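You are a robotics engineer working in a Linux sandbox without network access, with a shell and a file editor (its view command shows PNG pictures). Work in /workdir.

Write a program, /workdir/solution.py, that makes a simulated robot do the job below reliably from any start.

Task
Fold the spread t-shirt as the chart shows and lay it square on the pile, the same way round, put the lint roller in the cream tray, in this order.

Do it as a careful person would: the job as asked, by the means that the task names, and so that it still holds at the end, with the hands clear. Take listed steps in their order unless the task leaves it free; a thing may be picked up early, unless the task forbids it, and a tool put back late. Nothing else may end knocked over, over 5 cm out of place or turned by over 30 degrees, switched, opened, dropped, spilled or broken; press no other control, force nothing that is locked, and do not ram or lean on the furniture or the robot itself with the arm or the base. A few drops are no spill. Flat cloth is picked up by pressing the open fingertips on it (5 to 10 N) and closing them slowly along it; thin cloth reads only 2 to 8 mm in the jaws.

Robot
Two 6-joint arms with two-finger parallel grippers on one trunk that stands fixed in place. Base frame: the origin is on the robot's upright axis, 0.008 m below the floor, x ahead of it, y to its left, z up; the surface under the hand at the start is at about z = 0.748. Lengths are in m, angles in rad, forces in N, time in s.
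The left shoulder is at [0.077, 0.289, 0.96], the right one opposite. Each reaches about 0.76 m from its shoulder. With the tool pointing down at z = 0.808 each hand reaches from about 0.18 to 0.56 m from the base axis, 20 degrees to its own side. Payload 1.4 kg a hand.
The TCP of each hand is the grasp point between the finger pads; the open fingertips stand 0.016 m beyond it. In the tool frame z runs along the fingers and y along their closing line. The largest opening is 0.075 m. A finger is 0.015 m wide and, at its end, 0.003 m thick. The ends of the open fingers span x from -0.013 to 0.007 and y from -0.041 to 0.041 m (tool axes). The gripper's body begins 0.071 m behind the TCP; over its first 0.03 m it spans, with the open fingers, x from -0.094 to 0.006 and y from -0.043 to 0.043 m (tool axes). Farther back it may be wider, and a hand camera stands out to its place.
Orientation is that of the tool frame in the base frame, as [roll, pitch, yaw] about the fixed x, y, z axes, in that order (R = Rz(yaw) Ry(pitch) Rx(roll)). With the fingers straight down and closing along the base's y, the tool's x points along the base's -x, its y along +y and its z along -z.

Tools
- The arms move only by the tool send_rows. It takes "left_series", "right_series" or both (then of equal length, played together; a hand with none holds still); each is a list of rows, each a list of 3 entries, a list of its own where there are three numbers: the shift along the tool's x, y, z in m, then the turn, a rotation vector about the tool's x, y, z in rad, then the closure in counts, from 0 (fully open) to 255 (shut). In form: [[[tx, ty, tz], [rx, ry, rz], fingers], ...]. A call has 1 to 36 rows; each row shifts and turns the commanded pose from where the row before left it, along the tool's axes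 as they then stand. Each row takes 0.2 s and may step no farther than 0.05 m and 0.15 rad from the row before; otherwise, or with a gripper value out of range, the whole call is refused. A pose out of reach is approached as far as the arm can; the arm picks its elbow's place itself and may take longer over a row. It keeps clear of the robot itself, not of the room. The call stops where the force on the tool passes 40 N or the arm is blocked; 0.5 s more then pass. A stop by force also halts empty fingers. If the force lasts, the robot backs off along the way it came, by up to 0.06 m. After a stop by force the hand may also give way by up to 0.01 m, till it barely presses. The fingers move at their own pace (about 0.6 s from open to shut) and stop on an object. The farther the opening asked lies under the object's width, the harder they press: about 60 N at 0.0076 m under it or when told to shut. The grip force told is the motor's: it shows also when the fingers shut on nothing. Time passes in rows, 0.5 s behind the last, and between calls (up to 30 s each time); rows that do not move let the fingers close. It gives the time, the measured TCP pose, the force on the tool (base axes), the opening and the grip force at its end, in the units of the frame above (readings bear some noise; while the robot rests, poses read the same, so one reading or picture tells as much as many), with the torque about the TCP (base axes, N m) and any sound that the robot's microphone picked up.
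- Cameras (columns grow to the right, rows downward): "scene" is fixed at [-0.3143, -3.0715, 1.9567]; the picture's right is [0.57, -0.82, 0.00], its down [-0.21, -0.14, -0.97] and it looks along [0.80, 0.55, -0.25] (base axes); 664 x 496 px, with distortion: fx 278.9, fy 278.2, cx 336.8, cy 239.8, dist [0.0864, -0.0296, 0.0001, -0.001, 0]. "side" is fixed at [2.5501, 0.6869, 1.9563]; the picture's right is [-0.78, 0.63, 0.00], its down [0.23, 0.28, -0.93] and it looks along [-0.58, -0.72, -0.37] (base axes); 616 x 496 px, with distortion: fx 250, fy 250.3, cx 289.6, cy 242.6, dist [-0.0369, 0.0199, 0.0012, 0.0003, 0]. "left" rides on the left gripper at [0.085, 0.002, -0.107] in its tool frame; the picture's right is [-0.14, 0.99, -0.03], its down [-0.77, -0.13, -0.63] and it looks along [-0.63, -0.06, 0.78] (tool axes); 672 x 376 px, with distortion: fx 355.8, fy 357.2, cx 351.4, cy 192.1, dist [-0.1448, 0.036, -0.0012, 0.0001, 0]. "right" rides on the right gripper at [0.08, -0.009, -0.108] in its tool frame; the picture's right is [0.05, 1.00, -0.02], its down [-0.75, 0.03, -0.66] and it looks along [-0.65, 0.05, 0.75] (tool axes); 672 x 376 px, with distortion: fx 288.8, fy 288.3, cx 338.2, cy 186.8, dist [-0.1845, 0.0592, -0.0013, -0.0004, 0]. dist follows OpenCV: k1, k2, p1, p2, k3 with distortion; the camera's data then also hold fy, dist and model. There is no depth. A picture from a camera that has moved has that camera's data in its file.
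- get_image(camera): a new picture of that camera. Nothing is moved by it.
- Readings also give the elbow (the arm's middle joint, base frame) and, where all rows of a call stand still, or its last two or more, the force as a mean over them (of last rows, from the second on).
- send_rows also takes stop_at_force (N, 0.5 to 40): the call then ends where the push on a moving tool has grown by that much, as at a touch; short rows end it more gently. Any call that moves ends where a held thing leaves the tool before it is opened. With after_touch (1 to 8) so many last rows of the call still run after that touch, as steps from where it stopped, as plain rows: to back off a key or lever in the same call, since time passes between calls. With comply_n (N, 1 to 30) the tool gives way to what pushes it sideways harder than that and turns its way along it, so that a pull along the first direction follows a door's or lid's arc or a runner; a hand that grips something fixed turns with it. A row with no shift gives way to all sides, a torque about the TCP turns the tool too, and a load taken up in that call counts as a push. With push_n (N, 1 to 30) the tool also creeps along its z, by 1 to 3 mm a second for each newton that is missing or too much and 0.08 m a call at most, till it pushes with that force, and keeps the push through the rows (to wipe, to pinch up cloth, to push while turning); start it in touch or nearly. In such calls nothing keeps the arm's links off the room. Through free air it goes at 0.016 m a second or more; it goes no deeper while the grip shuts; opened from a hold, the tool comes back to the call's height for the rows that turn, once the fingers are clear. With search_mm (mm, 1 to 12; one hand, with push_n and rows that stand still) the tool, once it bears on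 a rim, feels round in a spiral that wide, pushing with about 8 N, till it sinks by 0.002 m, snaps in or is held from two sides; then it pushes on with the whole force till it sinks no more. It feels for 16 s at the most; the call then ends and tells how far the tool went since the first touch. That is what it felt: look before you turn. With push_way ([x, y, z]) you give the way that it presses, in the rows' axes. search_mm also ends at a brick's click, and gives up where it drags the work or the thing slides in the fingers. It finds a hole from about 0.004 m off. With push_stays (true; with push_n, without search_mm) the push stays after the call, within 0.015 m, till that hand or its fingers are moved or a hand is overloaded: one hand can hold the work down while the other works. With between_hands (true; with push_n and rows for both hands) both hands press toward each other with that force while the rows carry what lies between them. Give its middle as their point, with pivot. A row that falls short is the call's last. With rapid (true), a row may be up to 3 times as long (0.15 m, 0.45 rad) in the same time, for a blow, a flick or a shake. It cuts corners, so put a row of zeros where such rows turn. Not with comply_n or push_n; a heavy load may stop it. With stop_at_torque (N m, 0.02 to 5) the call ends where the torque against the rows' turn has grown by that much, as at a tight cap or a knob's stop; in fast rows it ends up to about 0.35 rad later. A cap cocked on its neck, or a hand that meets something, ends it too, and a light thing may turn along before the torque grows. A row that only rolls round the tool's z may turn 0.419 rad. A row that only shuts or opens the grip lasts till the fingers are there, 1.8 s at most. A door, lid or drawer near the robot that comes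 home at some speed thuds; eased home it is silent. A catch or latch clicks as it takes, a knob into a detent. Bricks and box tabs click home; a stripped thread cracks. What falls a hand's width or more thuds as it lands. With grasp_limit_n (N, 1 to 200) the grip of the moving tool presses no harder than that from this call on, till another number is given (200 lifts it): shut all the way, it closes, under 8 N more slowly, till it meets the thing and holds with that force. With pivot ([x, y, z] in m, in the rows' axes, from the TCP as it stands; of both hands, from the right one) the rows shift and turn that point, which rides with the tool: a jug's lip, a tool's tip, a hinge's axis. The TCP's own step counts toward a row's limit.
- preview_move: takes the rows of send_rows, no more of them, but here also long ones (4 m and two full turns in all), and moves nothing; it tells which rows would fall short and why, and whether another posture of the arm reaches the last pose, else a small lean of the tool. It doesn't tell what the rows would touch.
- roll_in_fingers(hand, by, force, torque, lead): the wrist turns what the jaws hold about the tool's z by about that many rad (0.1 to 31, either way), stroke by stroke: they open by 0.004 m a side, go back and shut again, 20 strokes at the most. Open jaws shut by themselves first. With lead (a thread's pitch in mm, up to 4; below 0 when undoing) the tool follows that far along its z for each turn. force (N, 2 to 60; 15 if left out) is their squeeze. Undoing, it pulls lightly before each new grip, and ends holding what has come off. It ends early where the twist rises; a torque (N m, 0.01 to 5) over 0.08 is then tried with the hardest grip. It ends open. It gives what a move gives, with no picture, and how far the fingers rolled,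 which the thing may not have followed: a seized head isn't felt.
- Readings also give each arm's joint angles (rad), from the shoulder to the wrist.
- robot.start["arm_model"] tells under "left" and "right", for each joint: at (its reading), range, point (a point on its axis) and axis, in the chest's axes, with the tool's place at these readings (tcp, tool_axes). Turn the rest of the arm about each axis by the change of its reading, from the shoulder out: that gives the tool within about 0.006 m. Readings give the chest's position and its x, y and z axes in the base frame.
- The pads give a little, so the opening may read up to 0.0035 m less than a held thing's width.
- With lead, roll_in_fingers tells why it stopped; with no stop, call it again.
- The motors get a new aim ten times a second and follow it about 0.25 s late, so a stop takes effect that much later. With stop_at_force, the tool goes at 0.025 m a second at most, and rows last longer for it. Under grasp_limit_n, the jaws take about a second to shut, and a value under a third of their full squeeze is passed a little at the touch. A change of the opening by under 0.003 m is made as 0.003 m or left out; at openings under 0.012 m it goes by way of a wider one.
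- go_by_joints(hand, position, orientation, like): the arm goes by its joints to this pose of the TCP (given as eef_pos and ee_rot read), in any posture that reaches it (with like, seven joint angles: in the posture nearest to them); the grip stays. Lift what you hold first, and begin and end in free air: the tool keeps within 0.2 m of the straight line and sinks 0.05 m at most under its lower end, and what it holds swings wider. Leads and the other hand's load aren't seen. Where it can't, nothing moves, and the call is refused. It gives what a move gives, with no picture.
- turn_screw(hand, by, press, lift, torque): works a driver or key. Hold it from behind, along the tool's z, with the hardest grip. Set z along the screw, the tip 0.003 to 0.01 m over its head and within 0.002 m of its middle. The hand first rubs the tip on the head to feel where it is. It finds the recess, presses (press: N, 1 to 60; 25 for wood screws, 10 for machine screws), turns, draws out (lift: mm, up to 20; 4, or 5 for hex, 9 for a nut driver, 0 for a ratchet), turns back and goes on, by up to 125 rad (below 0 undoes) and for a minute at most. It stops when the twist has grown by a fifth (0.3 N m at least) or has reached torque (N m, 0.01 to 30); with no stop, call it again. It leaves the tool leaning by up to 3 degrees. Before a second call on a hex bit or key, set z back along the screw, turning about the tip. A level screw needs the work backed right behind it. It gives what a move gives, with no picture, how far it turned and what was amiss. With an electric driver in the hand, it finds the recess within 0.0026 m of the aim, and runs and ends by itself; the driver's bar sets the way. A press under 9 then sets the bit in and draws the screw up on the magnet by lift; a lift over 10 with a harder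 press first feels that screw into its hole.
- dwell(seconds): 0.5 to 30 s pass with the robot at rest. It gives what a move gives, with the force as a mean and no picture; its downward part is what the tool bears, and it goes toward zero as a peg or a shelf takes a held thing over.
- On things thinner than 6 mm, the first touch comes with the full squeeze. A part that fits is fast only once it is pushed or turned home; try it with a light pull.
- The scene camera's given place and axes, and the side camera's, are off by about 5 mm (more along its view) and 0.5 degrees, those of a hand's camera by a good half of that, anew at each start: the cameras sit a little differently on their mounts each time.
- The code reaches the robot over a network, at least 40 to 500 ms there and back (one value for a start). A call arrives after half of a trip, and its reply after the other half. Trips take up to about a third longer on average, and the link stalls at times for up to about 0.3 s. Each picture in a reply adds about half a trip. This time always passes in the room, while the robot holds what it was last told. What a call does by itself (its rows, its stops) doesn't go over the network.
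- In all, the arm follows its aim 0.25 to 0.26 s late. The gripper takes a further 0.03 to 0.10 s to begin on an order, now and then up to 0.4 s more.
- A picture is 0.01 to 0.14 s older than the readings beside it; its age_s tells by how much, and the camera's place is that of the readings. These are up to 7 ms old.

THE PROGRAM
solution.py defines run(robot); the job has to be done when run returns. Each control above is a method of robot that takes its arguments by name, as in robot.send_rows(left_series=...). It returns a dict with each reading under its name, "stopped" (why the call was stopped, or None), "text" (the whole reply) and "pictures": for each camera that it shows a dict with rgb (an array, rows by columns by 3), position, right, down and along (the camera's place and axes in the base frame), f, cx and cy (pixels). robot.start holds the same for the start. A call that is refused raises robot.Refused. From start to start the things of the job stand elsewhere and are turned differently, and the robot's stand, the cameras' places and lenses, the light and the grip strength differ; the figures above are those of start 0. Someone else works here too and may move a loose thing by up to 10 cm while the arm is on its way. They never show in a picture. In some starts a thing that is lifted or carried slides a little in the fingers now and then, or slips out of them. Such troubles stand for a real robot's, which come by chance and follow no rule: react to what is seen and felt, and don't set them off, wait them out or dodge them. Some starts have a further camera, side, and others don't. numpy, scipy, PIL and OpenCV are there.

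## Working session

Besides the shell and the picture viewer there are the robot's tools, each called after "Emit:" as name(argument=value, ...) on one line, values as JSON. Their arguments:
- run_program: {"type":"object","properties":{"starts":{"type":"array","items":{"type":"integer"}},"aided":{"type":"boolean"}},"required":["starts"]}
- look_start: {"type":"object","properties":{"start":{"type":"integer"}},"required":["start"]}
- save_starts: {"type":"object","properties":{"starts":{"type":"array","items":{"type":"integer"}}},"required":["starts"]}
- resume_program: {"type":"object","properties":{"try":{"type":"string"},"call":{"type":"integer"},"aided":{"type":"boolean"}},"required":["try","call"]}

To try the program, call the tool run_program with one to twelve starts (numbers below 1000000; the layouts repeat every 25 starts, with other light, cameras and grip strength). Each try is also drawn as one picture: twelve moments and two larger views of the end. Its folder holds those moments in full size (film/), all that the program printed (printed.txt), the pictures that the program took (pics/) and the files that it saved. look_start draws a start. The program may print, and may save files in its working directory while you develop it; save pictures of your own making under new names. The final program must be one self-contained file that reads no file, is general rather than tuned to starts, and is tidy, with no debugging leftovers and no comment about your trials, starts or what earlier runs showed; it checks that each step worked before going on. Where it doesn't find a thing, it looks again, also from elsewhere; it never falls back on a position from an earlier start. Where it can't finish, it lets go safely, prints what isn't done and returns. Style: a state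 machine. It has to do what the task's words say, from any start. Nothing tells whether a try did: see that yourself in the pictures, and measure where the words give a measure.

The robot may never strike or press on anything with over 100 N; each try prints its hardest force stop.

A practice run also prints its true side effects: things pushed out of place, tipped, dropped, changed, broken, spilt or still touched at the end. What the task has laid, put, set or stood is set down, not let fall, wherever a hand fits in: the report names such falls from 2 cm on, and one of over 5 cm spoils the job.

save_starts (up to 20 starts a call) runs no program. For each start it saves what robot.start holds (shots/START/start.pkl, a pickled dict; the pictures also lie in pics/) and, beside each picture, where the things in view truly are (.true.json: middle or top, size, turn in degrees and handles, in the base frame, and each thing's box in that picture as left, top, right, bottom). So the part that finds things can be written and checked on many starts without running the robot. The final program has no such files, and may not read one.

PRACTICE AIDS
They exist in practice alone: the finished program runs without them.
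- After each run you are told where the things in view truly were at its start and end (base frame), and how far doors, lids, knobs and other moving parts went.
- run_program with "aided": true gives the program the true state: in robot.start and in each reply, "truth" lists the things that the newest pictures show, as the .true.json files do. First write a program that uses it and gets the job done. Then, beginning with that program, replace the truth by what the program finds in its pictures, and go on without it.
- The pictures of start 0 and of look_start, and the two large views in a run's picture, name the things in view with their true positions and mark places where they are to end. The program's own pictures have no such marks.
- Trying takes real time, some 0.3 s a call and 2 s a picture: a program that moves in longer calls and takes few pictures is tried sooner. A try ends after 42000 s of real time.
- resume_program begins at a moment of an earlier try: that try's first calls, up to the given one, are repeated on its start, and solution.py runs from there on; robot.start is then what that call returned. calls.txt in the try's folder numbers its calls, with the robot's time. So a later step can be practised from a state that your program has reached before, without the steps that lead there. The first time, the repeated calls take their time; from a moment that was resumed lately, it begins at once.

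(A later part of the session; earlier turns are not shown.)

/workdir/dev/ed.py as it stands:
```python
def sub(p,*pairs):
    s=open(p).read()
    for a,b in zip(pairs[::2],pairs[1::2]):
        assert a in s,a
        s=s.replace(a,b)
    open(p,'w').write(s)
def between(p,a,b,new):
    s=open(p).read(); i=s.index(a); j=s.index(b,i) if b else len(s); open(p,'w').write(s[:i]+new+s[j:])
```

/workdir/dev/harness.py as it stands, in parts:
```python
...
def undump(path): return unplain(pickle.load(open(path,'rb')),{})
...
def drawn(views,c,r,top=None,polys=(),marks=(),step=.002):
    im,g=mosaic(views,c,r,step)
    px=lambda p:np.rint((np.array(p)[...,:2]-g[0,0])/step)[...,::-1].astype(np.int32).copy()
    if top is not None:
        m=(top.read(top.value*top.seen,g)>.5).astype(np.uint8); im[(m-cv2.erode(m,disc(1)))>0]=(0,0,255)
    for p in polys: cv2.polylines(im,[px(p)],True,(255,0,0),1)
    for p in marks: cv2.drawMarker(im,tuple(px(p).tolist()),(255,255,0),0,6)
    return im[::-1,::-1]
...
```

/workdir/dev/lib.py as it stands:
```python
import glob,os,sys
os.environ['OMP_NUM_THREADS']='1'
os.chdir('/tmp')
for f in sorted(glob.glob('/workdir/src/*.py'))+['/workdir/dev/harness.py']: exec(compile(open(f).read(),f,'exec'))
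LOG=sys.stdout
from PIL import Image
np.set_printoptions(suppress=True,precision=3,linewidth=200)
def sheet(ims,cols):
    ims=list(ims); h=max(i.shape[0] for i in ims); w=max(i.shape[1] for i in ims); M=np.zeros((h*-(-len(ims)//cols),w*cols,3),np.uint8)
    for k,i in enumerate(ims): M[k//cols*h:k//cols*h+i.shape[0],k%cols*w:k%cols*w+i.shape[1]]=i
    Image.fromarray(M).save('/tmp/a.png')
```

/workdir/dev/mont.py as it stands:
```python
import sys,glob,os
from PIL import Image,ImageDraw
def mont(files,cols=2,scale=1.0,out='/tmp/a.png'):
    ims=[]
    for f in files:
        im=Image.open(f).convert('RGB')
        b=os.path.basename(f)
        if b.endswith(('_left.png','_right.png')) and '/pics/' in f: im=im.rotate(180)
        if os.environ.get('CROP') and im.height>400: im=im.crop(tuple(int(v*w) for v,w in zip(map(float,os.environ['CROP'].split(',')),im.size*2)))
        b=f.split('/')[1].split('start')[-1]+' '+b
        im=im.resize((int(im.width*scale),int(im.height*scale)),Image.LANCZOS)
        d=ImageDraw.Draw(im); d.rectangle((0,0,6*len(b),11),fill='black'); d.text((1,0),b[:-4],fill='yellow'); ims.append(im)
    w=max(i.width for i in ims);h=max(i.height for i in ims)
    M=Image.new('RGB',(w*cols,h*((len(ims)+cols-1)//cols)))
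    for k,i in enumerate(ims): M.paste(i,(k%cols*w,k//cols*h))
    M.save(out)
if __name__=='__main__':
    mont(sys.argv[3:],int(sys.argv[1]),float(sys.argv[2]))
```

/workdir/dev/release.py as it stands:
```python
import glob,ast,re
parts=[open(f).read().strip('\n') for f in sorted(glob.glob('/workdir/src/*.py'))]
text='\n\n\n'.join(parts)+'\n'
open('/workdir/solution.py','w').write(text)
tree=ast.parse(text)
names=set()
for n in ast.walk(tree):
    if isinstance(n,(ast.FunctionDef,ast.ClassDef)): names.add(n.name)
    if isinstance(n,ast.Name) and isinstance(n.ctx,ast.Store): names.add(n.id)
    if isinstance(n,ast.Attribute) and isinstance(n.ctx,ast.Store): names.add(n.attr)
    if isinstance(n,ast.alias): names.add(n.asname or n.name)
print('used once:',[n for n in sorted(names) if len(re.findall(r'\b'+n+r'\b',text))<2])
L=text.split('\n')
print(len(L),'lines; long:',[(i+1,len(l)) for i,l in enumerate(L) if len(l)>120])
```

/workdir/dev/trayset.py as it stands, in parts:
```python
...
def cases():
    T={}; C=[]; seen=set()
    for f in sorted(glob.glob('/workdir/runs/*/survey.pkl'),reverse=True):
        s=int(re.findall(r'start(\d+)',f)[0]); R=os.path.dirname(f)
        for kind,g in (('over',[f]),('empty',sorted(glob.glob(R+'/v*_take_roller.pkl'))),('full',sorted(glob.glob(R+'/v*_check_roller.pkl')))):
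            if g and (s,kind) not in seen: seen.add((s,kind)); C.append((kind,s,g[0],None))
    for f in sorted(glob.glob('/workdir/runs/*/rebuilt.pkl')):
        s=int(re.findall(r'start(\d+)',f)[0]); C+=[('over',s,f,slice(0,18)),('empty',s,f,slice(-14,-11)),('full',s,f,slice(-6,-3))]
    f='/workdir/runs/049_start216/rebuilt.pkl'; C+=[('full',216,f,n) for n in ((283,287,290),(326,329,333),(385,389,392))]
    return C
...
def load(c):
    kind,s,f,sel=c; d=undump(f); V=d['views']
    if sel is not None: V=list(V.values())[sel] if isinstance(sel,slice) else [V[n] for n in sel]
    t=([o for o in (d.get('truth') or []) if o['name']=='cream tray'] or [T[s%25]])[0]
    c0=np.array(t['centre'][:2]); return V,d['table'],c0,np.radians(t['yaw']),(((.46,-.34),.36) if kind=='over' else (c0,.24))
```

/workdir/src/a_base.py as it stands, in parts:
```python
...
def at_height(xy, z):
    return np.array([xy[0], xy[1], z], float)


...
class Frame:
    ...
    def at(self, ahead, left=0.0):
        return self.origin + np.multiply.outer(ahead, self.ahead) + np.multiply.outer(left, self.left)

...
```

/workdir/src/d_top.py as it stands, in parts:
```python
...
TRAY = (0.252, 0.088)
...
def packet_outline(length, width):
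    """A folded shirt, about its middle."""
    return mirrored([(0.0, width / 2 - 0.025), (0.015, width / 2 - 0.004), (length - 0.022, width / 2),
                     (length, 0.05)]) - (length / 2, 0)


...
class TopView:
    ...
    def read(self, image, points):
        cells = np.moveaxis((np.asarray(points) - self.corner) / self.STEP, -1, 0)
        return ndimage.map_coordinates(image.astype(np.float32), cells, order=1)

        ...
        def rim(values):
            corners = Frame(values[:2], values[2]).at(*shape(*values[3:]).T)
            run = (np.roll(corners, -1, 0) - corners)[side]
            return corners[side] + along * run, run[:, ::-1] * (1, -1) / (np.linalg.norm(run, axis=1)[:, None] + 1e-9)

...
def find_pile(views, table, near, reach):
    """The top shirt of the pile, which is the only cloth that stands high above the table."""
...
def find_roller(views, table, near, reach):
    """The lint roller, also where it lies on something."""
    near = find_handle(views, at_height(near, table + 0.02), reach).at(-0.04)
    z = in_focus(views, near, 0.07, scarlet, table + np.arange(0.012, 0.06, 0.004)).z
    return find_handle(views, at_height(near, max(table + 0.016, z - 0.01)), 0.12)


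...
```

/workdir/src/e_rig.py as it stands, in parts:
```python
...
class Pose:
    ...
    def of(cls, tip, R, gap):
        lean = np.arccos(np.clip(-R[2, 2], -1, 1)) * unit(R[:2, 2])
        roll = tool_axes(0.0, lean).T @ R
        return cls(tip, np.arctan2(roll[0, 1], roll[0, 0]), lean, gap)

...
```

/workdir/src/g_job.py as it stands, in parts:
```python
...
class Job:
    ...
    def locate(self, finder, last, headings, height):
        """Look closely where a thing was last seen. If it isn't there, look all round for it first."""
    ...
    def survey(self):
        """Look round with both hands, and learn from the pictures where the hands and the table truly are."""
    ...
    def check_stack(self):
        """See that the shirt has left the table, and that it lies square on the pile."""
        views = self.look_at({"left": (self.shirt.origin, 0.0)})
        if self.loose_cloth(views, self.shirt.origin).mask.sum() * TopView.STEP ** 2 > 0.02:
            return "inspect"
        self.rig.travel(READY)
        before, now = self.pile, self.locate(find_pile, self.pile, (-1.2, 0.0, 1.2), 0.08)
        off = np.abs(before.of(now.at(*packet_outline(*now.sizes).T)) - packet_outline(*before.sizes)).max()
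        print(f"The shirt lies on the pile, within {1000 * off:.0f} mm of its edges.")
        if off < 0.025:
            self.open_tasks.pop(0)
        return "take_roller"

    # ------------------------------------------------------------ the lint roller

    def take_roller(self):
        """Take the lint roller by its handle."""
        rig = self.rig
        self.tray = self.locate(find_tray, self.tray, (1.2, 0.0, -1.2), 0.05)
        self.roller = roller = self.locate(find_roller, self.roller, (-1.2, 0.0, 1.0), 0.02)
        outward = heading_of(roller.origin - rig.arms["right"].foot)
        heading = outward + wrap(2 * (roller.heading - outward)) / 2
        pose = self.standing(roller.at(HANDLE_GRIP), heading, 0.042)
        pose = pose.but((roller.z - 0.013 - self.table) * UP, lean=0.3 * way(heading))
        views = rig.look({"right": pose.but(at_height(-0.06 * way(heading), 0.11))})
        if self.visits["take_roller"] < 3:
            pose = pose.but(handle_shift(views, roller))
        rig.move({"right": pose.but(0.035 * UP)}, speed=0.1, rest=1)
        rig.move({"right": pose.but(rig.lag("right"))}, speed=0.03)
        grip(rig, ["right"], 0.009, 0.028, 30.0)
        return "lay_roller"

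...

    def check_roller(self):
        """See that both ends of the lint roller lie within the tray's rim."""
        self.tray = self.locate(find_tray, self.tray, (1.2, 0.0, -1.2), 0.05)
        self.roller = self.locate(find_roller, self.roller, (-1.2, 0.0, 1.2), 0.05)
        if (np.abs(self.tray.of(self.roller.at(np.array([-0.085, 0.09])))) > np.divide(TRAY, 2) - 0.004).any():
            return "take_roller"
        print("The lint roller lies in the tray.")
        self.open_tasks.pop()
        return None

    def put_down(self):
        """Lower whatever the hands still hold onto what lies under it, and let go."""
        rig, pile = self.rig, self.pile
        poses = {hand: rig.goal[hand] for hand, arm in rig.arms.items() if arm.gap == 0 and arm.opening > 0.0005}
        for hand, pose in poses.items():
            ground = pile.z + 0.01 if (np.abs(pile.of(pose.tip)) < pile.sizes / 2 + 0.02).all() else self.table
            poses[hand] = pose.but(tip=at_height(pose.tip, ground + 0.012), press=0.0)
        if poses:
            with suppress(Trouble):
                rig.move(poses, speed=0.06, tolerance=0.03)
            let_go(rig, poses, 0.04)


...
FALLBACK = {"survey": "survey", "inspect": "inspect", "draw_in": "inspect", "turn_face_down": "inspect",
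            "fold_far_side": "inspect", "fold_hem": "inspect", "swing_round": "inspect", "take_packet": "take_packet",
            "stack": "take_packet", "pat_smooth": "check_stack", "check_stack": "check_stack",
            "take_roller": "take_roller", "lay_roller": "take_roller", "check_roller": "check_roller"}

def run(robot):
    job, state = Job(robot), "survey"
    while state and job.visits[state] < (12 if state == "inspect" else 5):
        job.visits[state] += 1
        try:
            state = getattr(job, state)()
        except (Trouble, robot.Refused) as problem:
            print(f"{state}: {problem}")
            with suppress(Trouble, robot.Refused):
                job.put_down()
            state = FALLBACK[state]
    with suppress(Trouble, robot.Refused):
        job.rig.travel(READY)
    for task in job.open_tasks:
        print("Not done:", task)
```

```bash
cd /workdir; cat > /tmp/r7.py <<'E'
exec(open('/workdir/dev/lib.py').read())
d=undump('/workdir/runs/026_start9/survey.pkl'); print([[o['centre'] for o in d[k] if o['name']=='cream tray'] for k in('truth','truth2')], [[o['centre'] for o in pickle.load(open(f,'rb'))['truth'] if o['name']=='cream tray'] for f in sorted(glob.glob('/workdir/runs/*_start9/survey.pkl'))])
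ims=[]
for s,sets,hov in ((217,[(255,258,261),(285,288,291),(316,320,323)],(265,294,326)),(222,[(258,262,265),(290,294,297)],(268,300)),(221,[(256,260,263),(286,289,293)],(266,296))):
    d=undump(f'/workdir/runs/049_start{s}/rebuilt.pkl')
    for ns,h in zip(sets,hov):
        x=find_roller([d['views'][n] for n in ns],d['table'],(.45,-.42),.3); print(s,ns[0],x.origin,round(np.degrees(x.heading)),round(x.z-d['table'],3))
        if s!=221: ims.append(cv2.resize(d['views'][h].rgb[::-1,::-1],None,fx=.6,fy=.6))
sheet(ims,3)
E
python3 /tmp/r7.py
```

```text
[[], []] [[[0.541, -0.202, 0.757]], [[0.541, -0.202, 0.757]], [[0.541, -0.202, 0.757]], [[0.541, -0.202, 0.757]], [[0.541, -0.202, 0.757]], []]
217 255 [ 0.446 -0.471] 10 0.016
217 285 [ 0.46  -0.471] 21 0.016
217 316 [ 0.419 -0.415] -2 0.016
222 258 [ 0.397 -0.416] -20 0.016
222 290 [ 0.368 -0.468] -13 0.016
221 256 [ 0.378 -0.339] -23 0.016
221 286 [ 0.366 -0.337] -21 0.016
```

View /tmp/a.png

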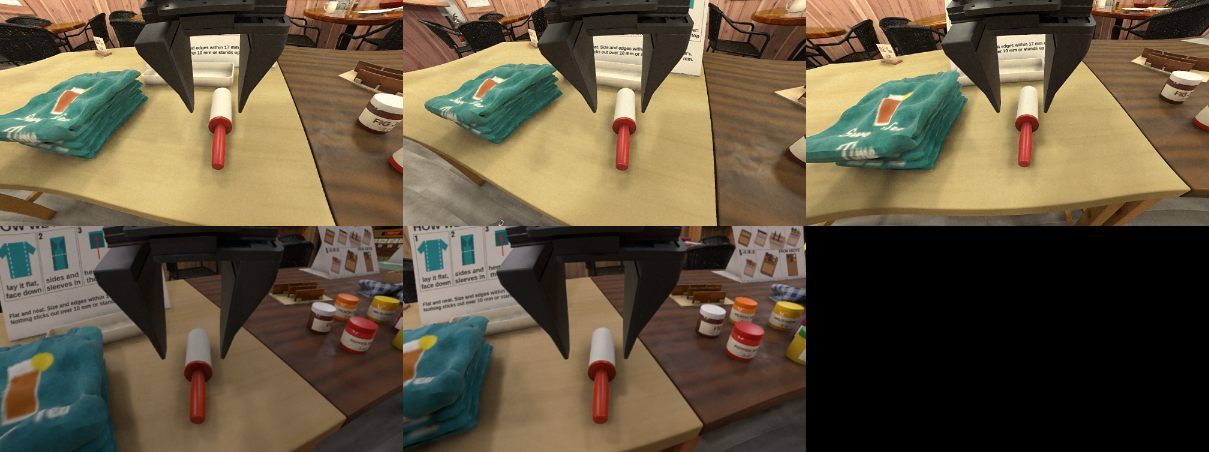

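```bash
cd /workdir; cat > /tmp/e.py <<'E'
import sys; sys.path.insert(0,'/workdir/dev')
from ed import *
p='/workdir/src/g_job.py'
between(p,'    def check_roller(self):','    def put_down(self):','')
sub(p,'''            self.open_tasks.pop(0)
        return "take_roller"
''','''            self.open_tasks.pop(0)
        return "check_roller"
''',
'''    def take_roller(self):
        """Take the lint roller by its handle."""
        rig = self.rig
        self.tray = self.locate(find_tray, self.tray, (1.2, 0.0, -1.2), 0.05)
        self.roller = roller = self.locate(find_roller, self.roller, (-1.2, 0.0, 1.0), 0.02)
''','''    def check_roller(self):
        """Find the tray and the lint roller, and see whether both of its ends lie within the rim."""
        self.tray = self.locate(find_tray, self.tray, (1.2, 0.0, -1.2), 0.05)
        self.roller = self.locate(find_roller, self.roller, (-1.2, 0.0, 1.0), 0.04)
        if (np.abs(self.tray.of(self.roller.at(np.array([-0.085, 0.09])))) > np.divide(TRAY, 2) - 0.005).any():
            return "take_roller"
        print("The lint roller lies in the tray.")
        self.open_tasks.pop()
        return None

    def take_roller(self):
        """Take the lint roller by its handle."""
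        rig, roller = self.rig, self.roller
''',
'''"take_roller": "take_roller", "lay_roller": "take_roller", "check_roller": "check_roller"}''',
'''"check_roller": "check_roller", "take_roller": "check_roller", "lay_roller": "check_roller"}
MOST_VISITS = {**dict.fromkeys(FALLBACK, 5), "inspect": 12, "check_roller": 8}''',
'job.visits[state] < (12 if state == "inspect" else 5)','job.visits[state] < MOST_VISITS[state]')
E
python3 /tmp/e.py; sed -i "48s/if state=='check_roller' else/if job.visits['laid'] else/" dev/sim.py; sed -n '55,62p' dev/sim.py | cut -c1-140
```

```text
        else: rig.travel(READY)
        state=lib.FROM
        while state:
            if verbose: print(state)
            state=getattr(job,state)()
        res='ok'
    except Trouble as e:
        import traceback; res=f"{state} {[f.lineno for f in traceback.extract_tb(e.__traceback__) if 'job' in f.filename]} {e}"
```

```bash
cd /workdir; sed -i "59s/.*/            job.visits['laid']+=state=='lay_roller'; state=getattr(job,state)()/" dev/sim.py; (cd dev; python3 sim.py | grep -v '^The ' | tail -7 | cut -c1-120); python3 dev/release.py; cp solution.py old/solution_050.py
```

```text
4
bad
0 near 0.265 pile [ 0.39 -0.24] -27 t 261 jump 0.42 clear -0.012 cpu 5 ok
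0 near 0.265 pile [ 0.39 -0.24] -27 t 261 jump 0.42 clear -0.012 cpu 5 ok
1 near 0.287 pile [ 0.46 -0.23] -6 t 258 jump 0.45 clear -0.001 cpu 5 ok
7 near 0.265 pile [ 0.32 -0.3 ] 4 t 260 jump 0.42 clear -0.002 cpu 5 ok
16 near 0.278 pile [ 0.44 -0.2 ] 12 t 258 jump 0.44 clear -0.010 cpu 5 ok
used once: ['ARMPIT', 'SHOULDER']
1483 lines; long: []
```

Emit:
run_program(starts=[224,225,226,227,228,229,230,231,232,233,235,236])

```text
start 224: the program ran to its end; ended at 397 s after 266 calls; force stops 0; side effects: none; picture: runs/052_start224/film.png
truly, at the start (base frame, m): teal t-shirt middle [0.468, 0.172, 0.733], its own corners (two of the hem, then the upper outer ends) [[0.227, 0.323, 0.733], [0.247, -0.009, 0.733], [0.598, -0.073, 0.734], [0.567, 0.431, 0.734]], the middle of its top edge [0.67, 0.184, 0.732], 100% lying open; lint roller middle [0.343, -0.492, 0.751], turned -79.0 degrees; tee tray top [0.561, -0.39, 0.735], turned -99.0 degrees; folded teal t-shirt middle [0.371, -0.254, 0.78]; folded teal t-shirt middle [0.365, -0.255, 0.76]; folded teal t-shirt middle [0.373, -0.259, 0.741]; cream tray middle [0.561, -0.39, 0.746], turned -99.0 degrees
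truly, at the end (base frame, m): teal t-shirt middle [0.36, -0.259, 0.797], its own corners (two of the hem, then the upper outer ends) [[0.403, -0.232, 0.802], [0.441, -0.255, 0.791], [0.407, -0.205, 0.81], [0.401, -0.272, 0.799]], the middle of its top edge [0.476, -0.236, 0.793], 28% lying open; lint roller middle [0.561, -0.387, 0.755], turned -8.0 degrees; tee tray top [0.561, -0.39, 0.735], turned -99.0 degrees; folded teal t-shirt middle [0.37, -0.254, 0.777]; folded teal t-shirt middle [0.365, -0.255, 0.758]; folded teal t-shirt middle [0.373, -0.259, 0.74]; cream tray middle [0.561, -0.39, 0.746], turned -99.0 degrees
The shirt lies on the pile, within 9 mm of its edges.
The lint roller lies in the tray.

start 225: the program ran to its end; ended at 399 s after 266 calls; force stops 0; side effects: none; picture: runs/052_start225/film.png
truly, at the start (base frame, m): teal t-shirt middle [0.589, 0.255, 0.75], its own corners (two of the hem, then the upper outer ends) [[0.364, 0.431, 0.749], [0.35, 0.098, 0.75], [0.693, -0.002, 0.75], [0.713, 0.503, 0.75]], the middle of its top edge [0.791, 0.247, 0.749], 100% lying open; lint roller middle [0.413, -0.414, 0.768], turned -117.0 degrees; tee tray top [0.588, -0.281, 0.752], turned -91.0 degrees; small fig jam jar middle [0.383, -0.71, 0.777], turned -36.0 degrees; small pepper jelly jar middle [0.284, -0.765, 0.777], turned -148.0 degrees; folded teal t-shirt middle [0.389, -0.241, 0.797]; folded teal t-shirt middle [0.384, -0.238, 0.777]; folded teal t-shirt middle [0.388, -0.246, 0.757]; small chow chow jar middle [0.27, -0.852, 0.777], turned -59.0 degrees; small peach jam jar middle [0.349, -0.839, 0.777], turned -117.0 degrees
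truly, at the end (base frame, m): teal t-shirt middle [0.373, -0.232, 0.813], its own corners (two of the hem, then the upper outer ends) [[0.415, -0.223, 0.814], [0.431, -0.307, 0.814], [0.437, -0.209, 0.827], [0.395, -0.281, 0.81]], the middle of its top edge [0.479, -0.283, 0.809], 29% lying open; lint roller middle [0.586, -0.276, 0.772], turned -1.0 degrees; tee tray top [0.588, -0.281, 0.752], turned -91.0 degrees; folded teal t-shirt middle [0.388, -0.24, 0.793]; folded teal t-shirt middle [0.384, -0.237, 0.775]; folded teal t-shirt middle [0.387, -0.246, 0.757]; cream tray middle [0.588, -0.281, 0.763], turned -91.0 degrees
The shirt lies on the pile, within 9 mm of its edges.
The lint roller lies in the tray.

start 226: the program ran to its end; ended at 344 s after 266 calls; force stops 0; side effects: none; picture: runs/052_start226/film.png
truly, at the start (base frame, m): teal t-shirt middle [0.557, 0.176, 0.748], its own corners (two of the hem, then the upper outer ends) [[0.33, 0.348, 0.747], [0.322, 0.015, 0.748], [0.666, -0.078, 0.748], [0.673, 0.425, 0.747]], the middle of its top edge [0.76, 0.172, 0.747], 100% lying open; lint roller middle [0.457, -0.43, 0.764], turned -65.0 degrees; tee tray top [0.639, -0.343, 0.75], turned -94.0 degrees; folded teal t-shirt middle [0.457, -0.232, 0.795]; folded teal t-shirt middle [0.451, -0.231, 0.775]; small pepper jelly jar middle [0.443, -0.763, 0.776], turned -121.0 degrees; folded teal t-shirt middle [0.457, -0.237, 0.755]
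truly, at the end (base frame, m): teal t-shirt middle [0.443, -0.231, 0.811], its own corners (two of the hem, then the upper outer ends) [[0.487, -0.215, 0.816], [0.484, -0.279, 0.81], [0.517, -0.209, 0.808], [0.488, -0.237, 0.807]], the middle of its top edge [0.564, -0.242, 0.807], 29% lying open; lint roller middle [0.636, -0.343, 0.768], turned -5.0 degrees; tee tray top [0.639, -0.343, 0.75], turned -94.0 degrees; folded teal t-shirt middle [0.455, -0.232, 0.791]; folded teal t-shirt middle [0.45, -0.231, 0.773]; folded teal t-shirt middle [0.457, -0.237, 0.755]; cream tray middle [0.639, -0.343, 0.76], turned -94.0 degrees
The shirt lies on the pile, within 11 mm of its edges.
The lint roller lies in the tray.

start 227: the program ran to its end; ended at 359 s after 266 calls; force stops 0; side effects: none; picture: runs/052_start227/film.png
truly, at the start (base frame, m): teal t-shirt middle [0.601, 0.214, 0.746], its own corners (two of the hem, then the upper outer ends) [[0.385, 0.4, 0.746], [0.355, 0.069, 0.746], [0.692, -0.048, 0.747], [0.738, 0.455, 0.747]], the middle of its top edge [0.803, 0.195, 0.746], 100% lying open; lint roller middle [0.42, -0.466, 0.763], turned -54.0 degrees; tee tray top [0.62, -0.314, 0.748], turned -76.0 degrees; folded teal t-shirt middle [0.408, -0.232, 0.794]; folded teal t-shirt middle [0.402, -0.232, 0.773]; folded teal t-shirt middle [0.409, -0.237, 0.754]; cream tray middle [0.62, -0.314, 0.76], turned -76.0 degrees
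truly, at the end (base frame, m): teal t-shirt middle [0.389, -0.241, 0.812], its own corners (two of the hem, then the upper outer ends) [[0.407, -0.211, 0.816], [0.479, -0.261, 0.804], [0.455, -0.204, 0.815], [0.449, -0.269, 0.809]], the middle of its top edge [0.508, -0.232, 0.806], 28% lying open; lint roller middle [0.611, -0.311, 0.767], turned 13.0 degrees; tee tray top [0.62, -0.314, 0.748], turned -76.0 degrees; folded teal t-shirt middle [0.408, -0.233, 0.791]; folded teal t-shirt middle [0.402, -0.232, 0.772]; folded teal t-shirt middle [0.409, -0.237, 0.753]; cream tray middle [0.62, -0.314, 0.76], turned -76.0 degrees
The shirt lies on the pile, within 19 mm of its edges.
The lint roller lies in the tray.

start 228: the program ran to its end; ended at 402 s after 266 calls; force stops 0; side effects: none; picture: runs/052_start228/film.png
truly, at the start (base frame, m): teal t-shirt middle [0.598, 0.209, 0.738], its own corners (two of the hem, then the upper outer ends) [[0.381, 0.394, 0.738], [0.353, 0.063, 0.738], [0.691, -0.052, 0.738], [0.733, 0.451, 0.739]], the middle of its top edge [0.8, 0.192, 0.737], 100% lying open; lint roller middle [0.441, -0.471, 0.756], turned -119.0 degrees; folded teal t-shirt middle [0.395, -0.242, 0.785]; folded teal t-shirt middle [0.389, -0.242, 0.765]; folded teal t-shirt middle [0.396, -0.247, 0.746]; cream tray middle [0.592, -0.354, 0.752], turned -105.0 degrees
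truly, at the end (base frame, m): teal t-shirt middle [0.376, -0.247, 0.802], its own corners (two of the hem, then the upper outer ends) [[0.41, -0.229, 0.809], [0.417, -0.261, 0.802], [0.431, -0.202, 0.817], [0.428, -0.284, 0.807]], the middle of its top edge [0.496, -0.237, 0.798], 27% lying open; lint roller middle [0.591, -0.355, 0.76], turned -14.0 degrees; tee tray top [0.592, -0.354, 0.74], turned -105.0 degrees; folded teal t-shirt middle [0.394, -0.242, 0.782]; folded teal t-shirt middle [0.389, -0.241, 0.764]; folded teal t-shirt middle [0.396, -0.247, 0.745]; cream tray middle [0.592, -0.354, 0.752], turned -105.0 degrees
The shirt lies on the pile, within 12 mm of its edges.
The lint roller lies in the tray.

start 229: the program ran to its end; ended at 477 s after 301 calls; force stops 0; side effects: none; picture: runs/052_start229/film.png
truly, at the start (base frame, m): teal t-shirt middle [0.507, 0.136, 0.74], its own corners (two of the hem, then the upper outer ends) [[0.287, 0.318, 0.739], [0.264, -0.015, 0.74], [0.604, -0.123, 0.74], [0.638, 0.38, 0.74]], the middle of its top edge [0.709, 0.122, 0.739], 100% lying open; lint roller middle [0.335, -0.498, 0.756], turned -141.0 degrees; tee tray top [0.548, -0.38, 0.741], turned -94.0 degrees; small pepper jelly jar middle [0.204, -0.808, 0.765], turned -84.0 degrees; small fig jam jar middle [0.32, -0.807, 0.765], turned -56.0 degrees; folded teal t-shirt middle [0.38, -0.229, 0.787]; folded teal t-shirt middle [0.374, -0.228, 0.767]; small chow chow jar middle [0.2, -0.895, 0.765], turned -111.0 degrees; folded teal t-shirt middle [0.381, -0.234, 0.747]; small peach jam jar middle [0.288, -0.908, 0.765], turned 172.0 degrees; cream tray middle [0.548, -0.38, 0.752], turned -94.0 degrees
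truly, at the end (base frame, m): teal t-shirt middle [0.354, -0.224, 0.804], its own corners (two of the hem, then the upper outer ends) [[0.446, -0.193, 0.804], [0.442, -0.256, 0.799], [0.412, -0.176, 0.811], [0.372, -0.279, 0.802]], the middle of its top edge [0.474, -0.234, 0.799], 28% lying open; lint roller middle [0.549, -0.376, 0.76], turned -3.0 degrees; tee tray top [0.551, -0.374, 0.741], turned -93.0 degrees; folded teal t-shirt middle [0.379, -0.229, 0.784]; folded teal t-shirt middle [0.374, -0.228, 0.765]; folded teal t-shirt middle [0.38, -0.234, 0.747]; cream tray middle [0.551, -0.374, 0.752], turned -93.0 degrees
The shirt lies on the pile, within 19 mm of its edges.
The lint roller lies in the tray.

start 230: the program ran to its end; ended at 394 s after 266 calls; force stops 0; side effects: none; picture: runs/052_start230/film.png
truly, at the start (base frame, m): teal t-shirt middle [0.49, 0.142, 0.749], its own corners (two of the hem, then the upper outer ends) [[0.261, 0.313, 0.748], [0.255, -0.02, 0.749], [0.6, -0.113, 0.749], [0.609, 0.392, 0.749]], the middle of its top edge [0.693, 0.138, 0.748], 100% lying open; lint roller middle [0.351, -0.447, 0.766], turned -79.0 degrees; tee tray top [0.564, -0.332, 0.751], turned -77.0 degrees; folded teal t-shirt middle [0.357, -0.245, 0.796]; folded teal t-shirt middle [0.351, -0.245, 0.776]; folded teal t-shirt middle [0.358, -0.25, 0.756]; small fig jam jar middle [0.395, -0.773, 0.774], turned -100.0 degrees; small pepper jelly jar middle [0.288, -0.847, 0.774], turned -144.0 degrees
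truly, at the end (base frame, m): teal t-shirt middle [0.351, -0.243, 0.808], its own corners (two of the hem, then the upper outer ends) [[0.398, -0.218, 0.802], [0.425, -0.262, 0.806], [0.42, -0.195, 0.809], [0.4, -0.224, 0.804]], the middle of its top edge [0.474, -0.22, 0.805], 28% lying open; lint roller middle [0.573, -0.333, 0.771], turned 11.0 degrees; tee tray top [0.564, -0.332, 0.751], turned -77.0 degrees; folded teal t-shirt middle [0.354, -0.245, 0.789]; folded teal t-shirt middle [0.35, -0.245, 0.772]; folded teal t-shirt middle [0.358, -0.25, 0.755]; cream tray middle [0.564, -0.332, 0.762], turned -77.0 degrees
The shirt lies on the pile, within 13 mm of its edges.
The lint roller lies in the tray.

start 231: the program ran to its end; ended at 411 s after 266 calls; force stops 0; side effects: none; picture: runs/052_start231/film.png
truly, at the start (base frame, m): teal t-shirt middle [0.461, 0.185, 0.75], its own corners (two of the hem, then the upper outer ends) [[0.189, 0.273, 0.749], [0.291, -0.044, 0.75], [0.647, -0.02, 0.751], [0.493, 0.461, 0.751]], the middle of its top edge [0.654, 0.247, 0.749], 100% lying open; lint roller middle [0.361, -0.44, 0.767], turned -58.0 degrees; tee tray top [0.562, -0.299, 0.752], turned -87.0 degrees; folded teal t-shirt middle [0.363, -0.248, 0.797]; folded teal t-shirt middle [0.357, -0.249, 0.777]; folded teal t-shirt middle [0.365, -0.252, 0.757]; cream tray middle [0.562, -0.299, 0.764], turned -87.0 degrees; folding chart middle [0.727, -0.33, 0.88], turned -86.0 degrees
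truly, at the end (base frame, m): teal t-shirt middle [0.35, -0.254, 0.812], its own corners (two of the hem, then the upper outer ends) [[0.4, -0.206, 0.808], [0.443, -0.268, 0.804], [0.408, -0.197, 0.813], [0.401, -0.256, 0.808]], the middle of its top edge [0.465, -0.215, 0.809], 31% lying open; lint roller middle [0.557, -0.294, 0.771], turned 3.0 degrees; tee tray top [0.562, -0.299, 0.752], turned -87.0 degrees; folded teal t-shirt middle [0.362, -0.248, 0.793]; folded teal t-shirt middle [0.357, -0.249, 0.775]; folded teal t-shirt middle [0.365, -0.252, 0.757]; cream tray middle [0.562, -0.299, 0.764], turned -87.0 degrees; folding chart middle [0.727, -0.33, 0.88], turned -86.0 degrees
The shirt lies on the pile, within 15 mm of its edges.
The lint roller lies in the tray.

start 232: the program ran to its end; ended at 355 s after 270 calls; force stops 0; side effects: none; picture: runs/052_start232/film.png
truly, at the start (base frame, m): teal t-shirt middle [0.518, 0.146, 0.751], its own corners (two of the hem, then the upper outer ends) [[0.326, 0.356, 0.751], [0.258, 0.03, 0.751], [0.579, -0.125, 0.752], [0.682, 0.369, 0.752]], the middle of its top edge [0.717, 0.104, 0.751], 100% lying open; lint roller middle [0.306, -0.452, 0.769], turned -91.0 degrees; tee tray top [0.497, -0.365, 0.753], turned -107.0 degrees; folded teal t-shirt middle [0.315, -0.295, 0.799]; folded teal t-shirt middle [0.309, -0.294, 0.778]; folded teal t-shirt middle [0.316, -0.299, 0.759]; cream tray middle [0.497, -0.365, 0.764], turned -107.0 degrees; folding chart middle [0.721, -0.283, 0.882], turned -94.0 degrees
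truly, at the end (base frame, m): teal t-shirt middle [0.289, -0.3, 0.817], its own corners (two of the hem, then the upper outer ends) [[0.354, -0.287, 0.814], [0.373, -0.317, 0.813], [0.351, -0.251, 0.825], [0.341, -0.359, 0.82]], the middle of its top edge [0.413, -0.304, 0.812], 28% lying open; lint roller middle [0.501, -0.359, 0.773], turned -18.0 degrees; tee tray top [0.497, -0.365, 0.753], turned -107.0 degrees; folded teal t-shirt middle [0.314, -0.294, 0.796]; folded teal t-shirt middle [0.309, -0.294, 0.777]; folded teal t-shirt middle [0.316, -0.299, 0.758]; cream tray middle [0.497, -0.365, 0.764], turned -107.0 degrees; folding chart middle [0.721, -0.283, 0.882], turned -94.0 degrees
The shirt lies on the pile, within 18 mm of its edges.
The lint roller lies in the tray.

start 233: the program ran to its end; ended at 430 s after 266 calls; force stops 0; side effects: none; picture: runs/052_start233/film.png
truly, at the start (base frame, m): teal t-shirt middle [0.492, 0.148, 0.743], its own corners (two of the hem, then the upper outer ends) [[0.245, 0.291, 0.743], [0.278, -0.04, 0.743], [0.63, -0.092, 0.744], [0.581, 0.41, 0.744]], the middle of its top edge [0.694, 0.168, 0.743], 100% lying open; lint roller middle [0.353, -0.529, 0.762], turned -93.0 degrees; tee tray top [0.529, -0.357, 0.745], turned -91.0 degrees; folded teal t-shirt middle [0.341, -0.313, 0.791]; folded teal t-shirt middle [0.336, -0.312, 0.77]; folded teal t-shirt middle [0.342, -0.318, 0.751]; cream tray middle [0.529, -0.357, 0.757], turned -91.0 degrees
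truly, at the end (base frame, m): teal t-shirt middle [0.339, -0.301, 0.802], its own corners (two of the hem, then the upper outer ends) [[0.426, -0.283, 0.805], [0.419, -0.339, 0.801], [0.397, -0.246, 0.806], [0.36, -0.328, 0.801]], the middle of its top edge [0.457, -0.298, 0.8], 29% lying open; lint roller middle [0.528, -0.353, 0.766], turned -1.0 degrees; tee tray top [0.529, -0.357, 0.745], turned -91.0 degrees; folded teal t-shirt middle [0.34, -0.312, 0.783]; folded teal t-shirt middle [0.335, -0.312, 0.766]; folded teal t-shirt middle [0.342, -0.318, 0.749]; cream tray middle [0.529, -0.357, 0.757], turned -91.0 degrees
The shirt lies on the pile, within 18 mm of its edges.
The lint roller lies in the tray.

start 235: the program ran to its end; ended at 436 s after 267 calls; force stops 0; side effects: none; picture: runs/052_start235/film.png
truly, at the start (base frame, m): teal t-shirt middle [0.538, 0.272, 0.745], its own corners (two of the hem, then the upper outer ends) [[0.287, 0.409, 0.744], [0.328, 0.079, 0.745], [0.682, 0.036, 0.745], [0.62, 0.537, 0.745]], the middle of its top edge [0.739, 0.297, 0.744], 100% lying open; lint roller middle [0.358, -0.396, 0.761], turned -115.0 degrees; tee tray top [0.603, -0.259, 0.746], turned -71.0 degrees; folded teal t-shirt middle [0.394, -0.17, 0.792]; folded teal t-shirt middle [0.388, -0.169, 0.772]; folded teal t-shirt middle [0.394, -0.175, 0.752]; cream tray middle [0.603, -0.259, 0.757], turned -71.0 degrees
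truly, at the end (base frame, m): teal t-shirt middle [0.376, -0.177, 0.806], its own corners (two of the hem, then the upper outer ends) [[0.4, -0.14, 0.805], [0.471, -0.217, 0.804], [0.438, -0.135, 0.811], [0.416, -0.228, 0.805]], the middle of its top edge [0.496, -0.192, 0.804], 28% lying open; lint roller middle [0.6, -0.258, 0.765], turned 17.0 degrees; tee tray top [0.603, -0.259, 0.746], turned -71.0 degrees; folded teal t-shirt middle [0.392, -0.17, 0.787]; folded teal t-shirt middle [0.387, -0.169, 0.769]; folded teal t-shirt middle [0.394, -0.175, 0.751]; cream tray middle [0.603, -0.259, 0.757], turned -71.0 degrees; small pepper jelly jar middle [0.392, -0.701, 0.772], turned -70.0 degrees
The shirt lies on the pile, within 14 mm of its edges.
The lint roller lies in the tray.

start 236: the program ran to its end; ended at 414 s after 296 calls; force stops 0; side effects: none; picture: runs/052_start236/film.png
truly, at the start (base frame, m): teal t-shirt middle [0.549, 0.207, 0.735], its own corners (two of the hem, then the upper outer ends) [[0.292, 0.331, 0.734], [0.35, 0.003, 0.735], [0.706, -0.022, 0.735], [0.618, 0.475, 0.735]], the middle of its top edge [0.749, 0.242, 0.734], 100% lying open; lint roller middle [0.394, -0.411, 0.753], turned -90.0 degrees; tee tray top [0.614, -0.345, 0.736], turned -101.0 degrees; folded teal t-shirt middle [0.448, -0.208, 0.782]; folded teal t-shirt middle [0.442, -0.206, 0.762]; folded teal t-shirt middle [0.447, -0.213, 0.742]
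truly, at the end (base frame, m): teal t-shirt middle [0.434, -0.21, 0.797], its own corners (two of the hem, then the upper outer ends) [[0.506, -0.178, 0.796], [0.519, -0.263, 0.792], [0.491, -0.176, 0.807], [0.481, -0.254, 0.795]], the middle of its top edge [0.553, -0.242, 0.794], 31% lying open; lint roller middle [0.614, -0.34, 0.757], turned -12.0 degrees; tee tray top [0.614, -0.345, 0.736], turned -101.0 degrees; folded teal t-shirt middle [0.447, -0.207, 0.778]; folded teal t-shirt middle [0.441, -0.206, 0.76]; folded teal t-shirt middle [0.447, -0.212, 0.742]; cream tray middle [0.614, -0.345, 0.747], turned -101.0 degrees
The shirt lies on the pile, within 16 mm of its edges.
take_roller: the right hand hasn't got a proper hold
The lint roller lies in the tray.
```

```bash
cd /workdir; cp solution.py old/solution_052.py; rm -rf old/src12; cp -r src old/src12; cat dev/fin.py | head -20; python3 dev/fin.py 052; for s in 229; do grep get_image runs/052_start$s/calls.txt | awk '$1>36{printf "%s ",$1}'; echo; done
```

```text
import sys,glob,os
sys.path.insert(0,'/workdir/dev')
from mont import mont
def pics(r): return sorted(glob.glob(r+'/pics/*_left.png')+glob.glob(r+'/pics/*_right.png'))
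def final(r,k=2):
    p=pics(r); i=max(n for n,f in enumerate(p) if f.endswith('left.png')); return p[min(i+k,len(p)-1)]
if __name__=='__main__':
    k=int(sys.argv[2]) if len(sys.argv)>2 else 2
    mont([final(r,k) for r in sorted(glob.glob('runs/%s_*'%sys.argv[1]))],3,0.8)
56 73 74 77 78 94 95 98 99 118 119 122 123 138 141 144 149 152 155 200 205 208 211 214 217 220 223 226 229 232 240 249 252 255 258 261 264 267 275 284 287 290 293 296 299 
```

View /tmp/a.png

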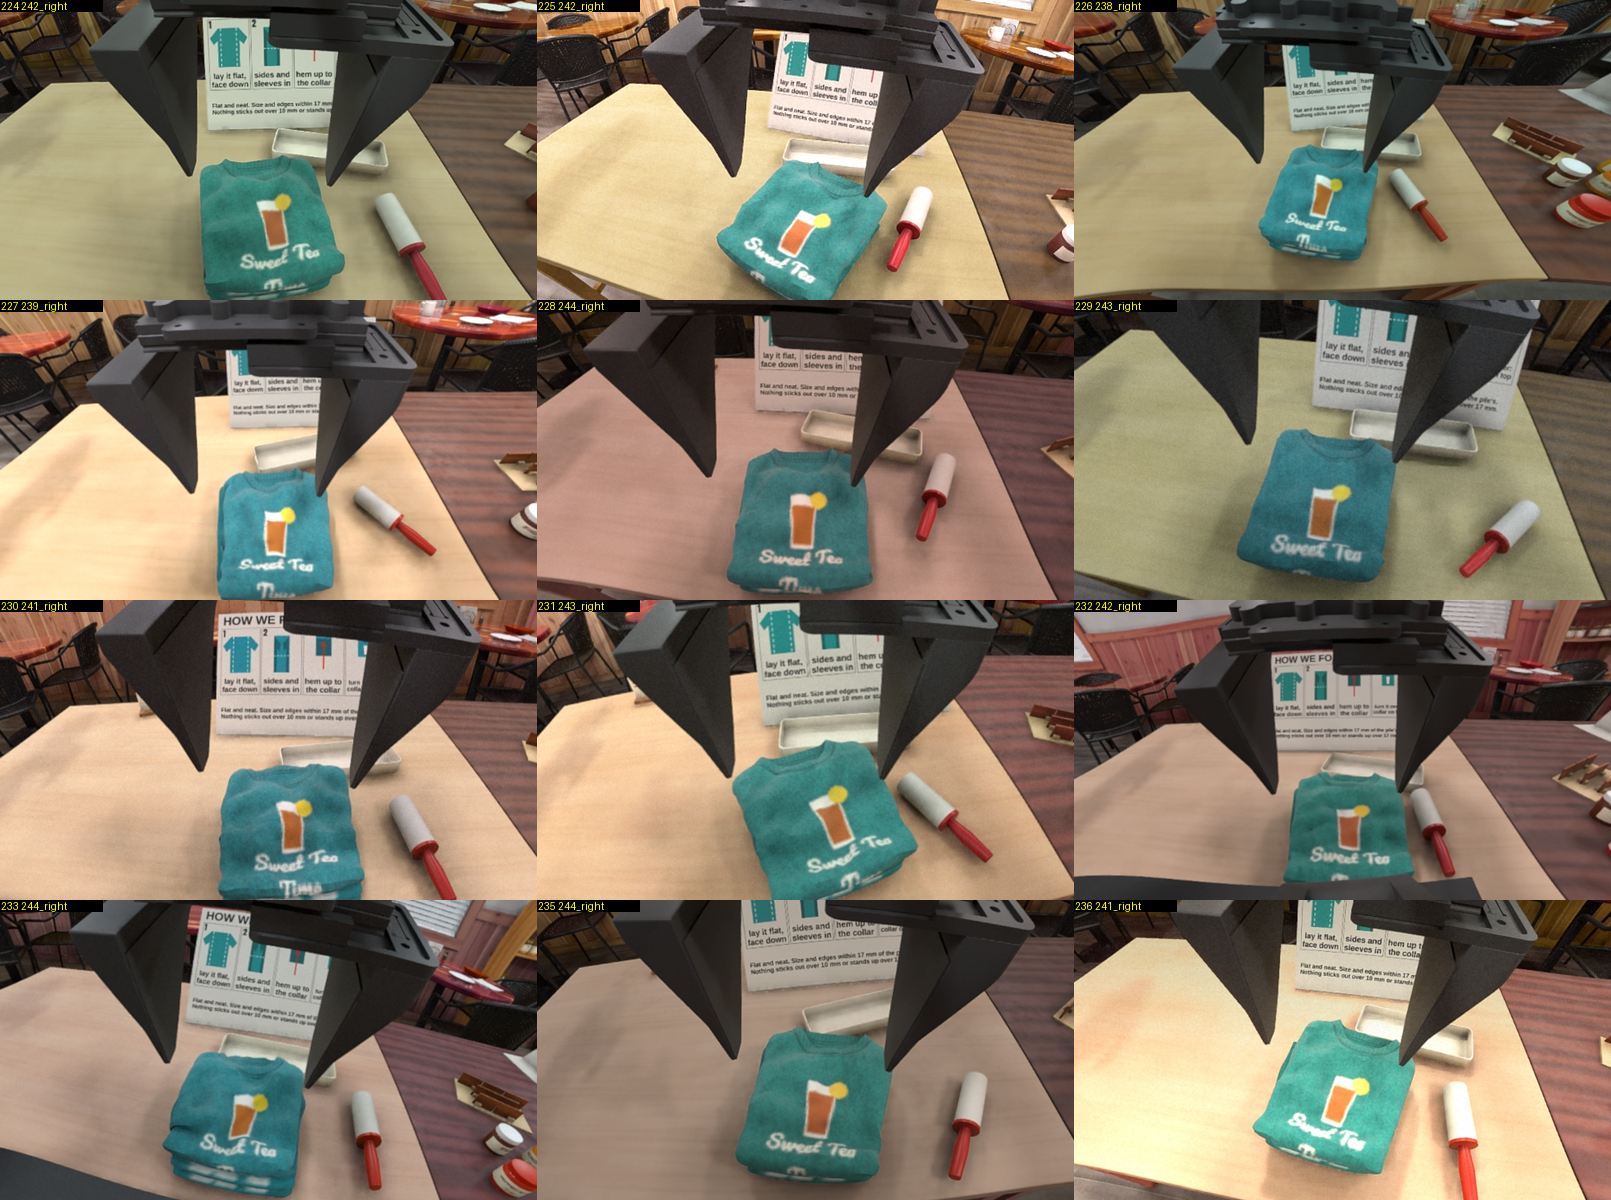

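Emit:
save_starts(starts=[224,225,226,227,228,229,230,231,232,233,235,236])

```text
shots/224: start.pkl, pics/000_scene.true.json, pics/000_right.true.json, pics/000_left.true.json, pics/000_side.true.json
shots/225: start.pkl, pics/000_scene.true.json, pics/000_right.true.json, pics/000_left.true.json, pics/000_side.true.json
shots/226: start.pkl, pics/000_scene.true.json, pics/000_right.true.json, pics/000_left.true.json, pics/000_side.true.json
shots/227: start.pkl, pics/000_scene.true.json, pics/000_right.true.json, pics/000_left.true.json, pics/000_side.true.json
shots/228: start.pkl, pics/000_scene.true.json, pics/000_right.true.json, pics/000_left.true.json
shots/229: start.pkl, pics/000_scene.true.json, pics/000_right.true.json, pics/000_left.true.json, pics/000_side.true.json
shots/230: start.pkl, pics/000_scene.true.json, pics/000_right.true.json, pics/000_left.true.json, pics/000_side.true.json
shots/231: start.pkl, pics/000_scene.true.json, pics/000_right.true.json, pics/000_left.true.json, pics/000_side.true.json
shots/232: start.pkl, pics/000_scene.true.json, pics/000_right.true.json, pics/000_left.true.json
shots/233: start.pkl, pics/000_scene.true.json, pics/000_right.true.json, pics/000_left.true.json, pics/000_side.true.json
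shots/235: start.pkl, pics/000_scene.true.json, pics/000_right.true.json, pics/000_left.true.json, pics/000_side.true.json
shots/236: start.pkl, pics/000_scene.true.json, pics/000_right.true.json, pics/000_left.true.json, pics/000_side.true.json
```

```bash
cd /workdir; python3 dev/rebuild.py /workdir/runs/052_start* | cut -c1-30; cat > dev/tops.py <<'E'
exec(open('/workdir/dev/lib.py').read())
ims=[]
for f in sorted(glob.glob(f'/workdir/runs/{sys.argv[1]}_*/rebuilt.pkl')):
    d=undump(f); L=list(d['views'].values()); H=''.join(v.arm.hand[0] for v in L); i=H.rindex('rrrllllrrr')
    b=find_pile(L[i:i+3],d['table'],(.38,-.23),.26); n=find_pile(L[i+7:i+10],d['table'],b.origin,.24)
    im=np.ascontiguousarray(drawn(L[i+7:i+10],at_height(b.origin,b.z+.012),.17,None,[b.at(*packet_outline(*b.sizes).T),b.at(*((b.sizes/2+.025)*[(1,1),(1,-1),(-1,-1),(-1,1)]).T)],step=.0012))
    s=re.findall(r'start(\d+)',f)[0]; cv2.putText(im,s,(3,14),0,.5,(0,0,0),2); ims.append(im)
    print(s,'shift',np.rint(1e3*b.of(n.origin)),'size',np.rint(1e3*(n.sizes-b.sizes)),'turn',round(np.degrees(n.heading-b.heading)))
sheet(ims,6)
E
python3 dev/tops.py 052; cp /tmp/a.png /tmp/tops052.png; R=runs/052_start229; python3 dev/mont.py 3 0.7 $(ls $R/pics/*_right.png | tail -15 | sed -n '1p;3p;11p'); cp /tmp/a.png /tmp/r229.png
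```

```text
[(224, np.float64(0.7296338348
224 shift [ 3. -4.] size [10. 10.] turn 0
225 shift [-5. -0.] size [ 8. 12.] turn 1
226 shift [ 2. -3.] size [10. 10.] turn -2
227 shift [-11.  -7.] size [ 8. -2.] turn -3
228 shift [-8. -3.] size [5. 2.] turn -1
229 shift [-11.   1.] size [10.  8.] turn -2
230 shift [ 3. -1.] size [12.  3.] turn -2
231 shift [ 1. -2.] size [16. 21.] turn 1
232 shift [-10.  -5.] size [3. 3.] turn -3
233 shift [7. 8.] size [18. 11.] turn 2
235 shift [-5. -7.] size [4. 5.] turn -3
236 shift [-1. -5.] size [11. 15.] turn -2
```

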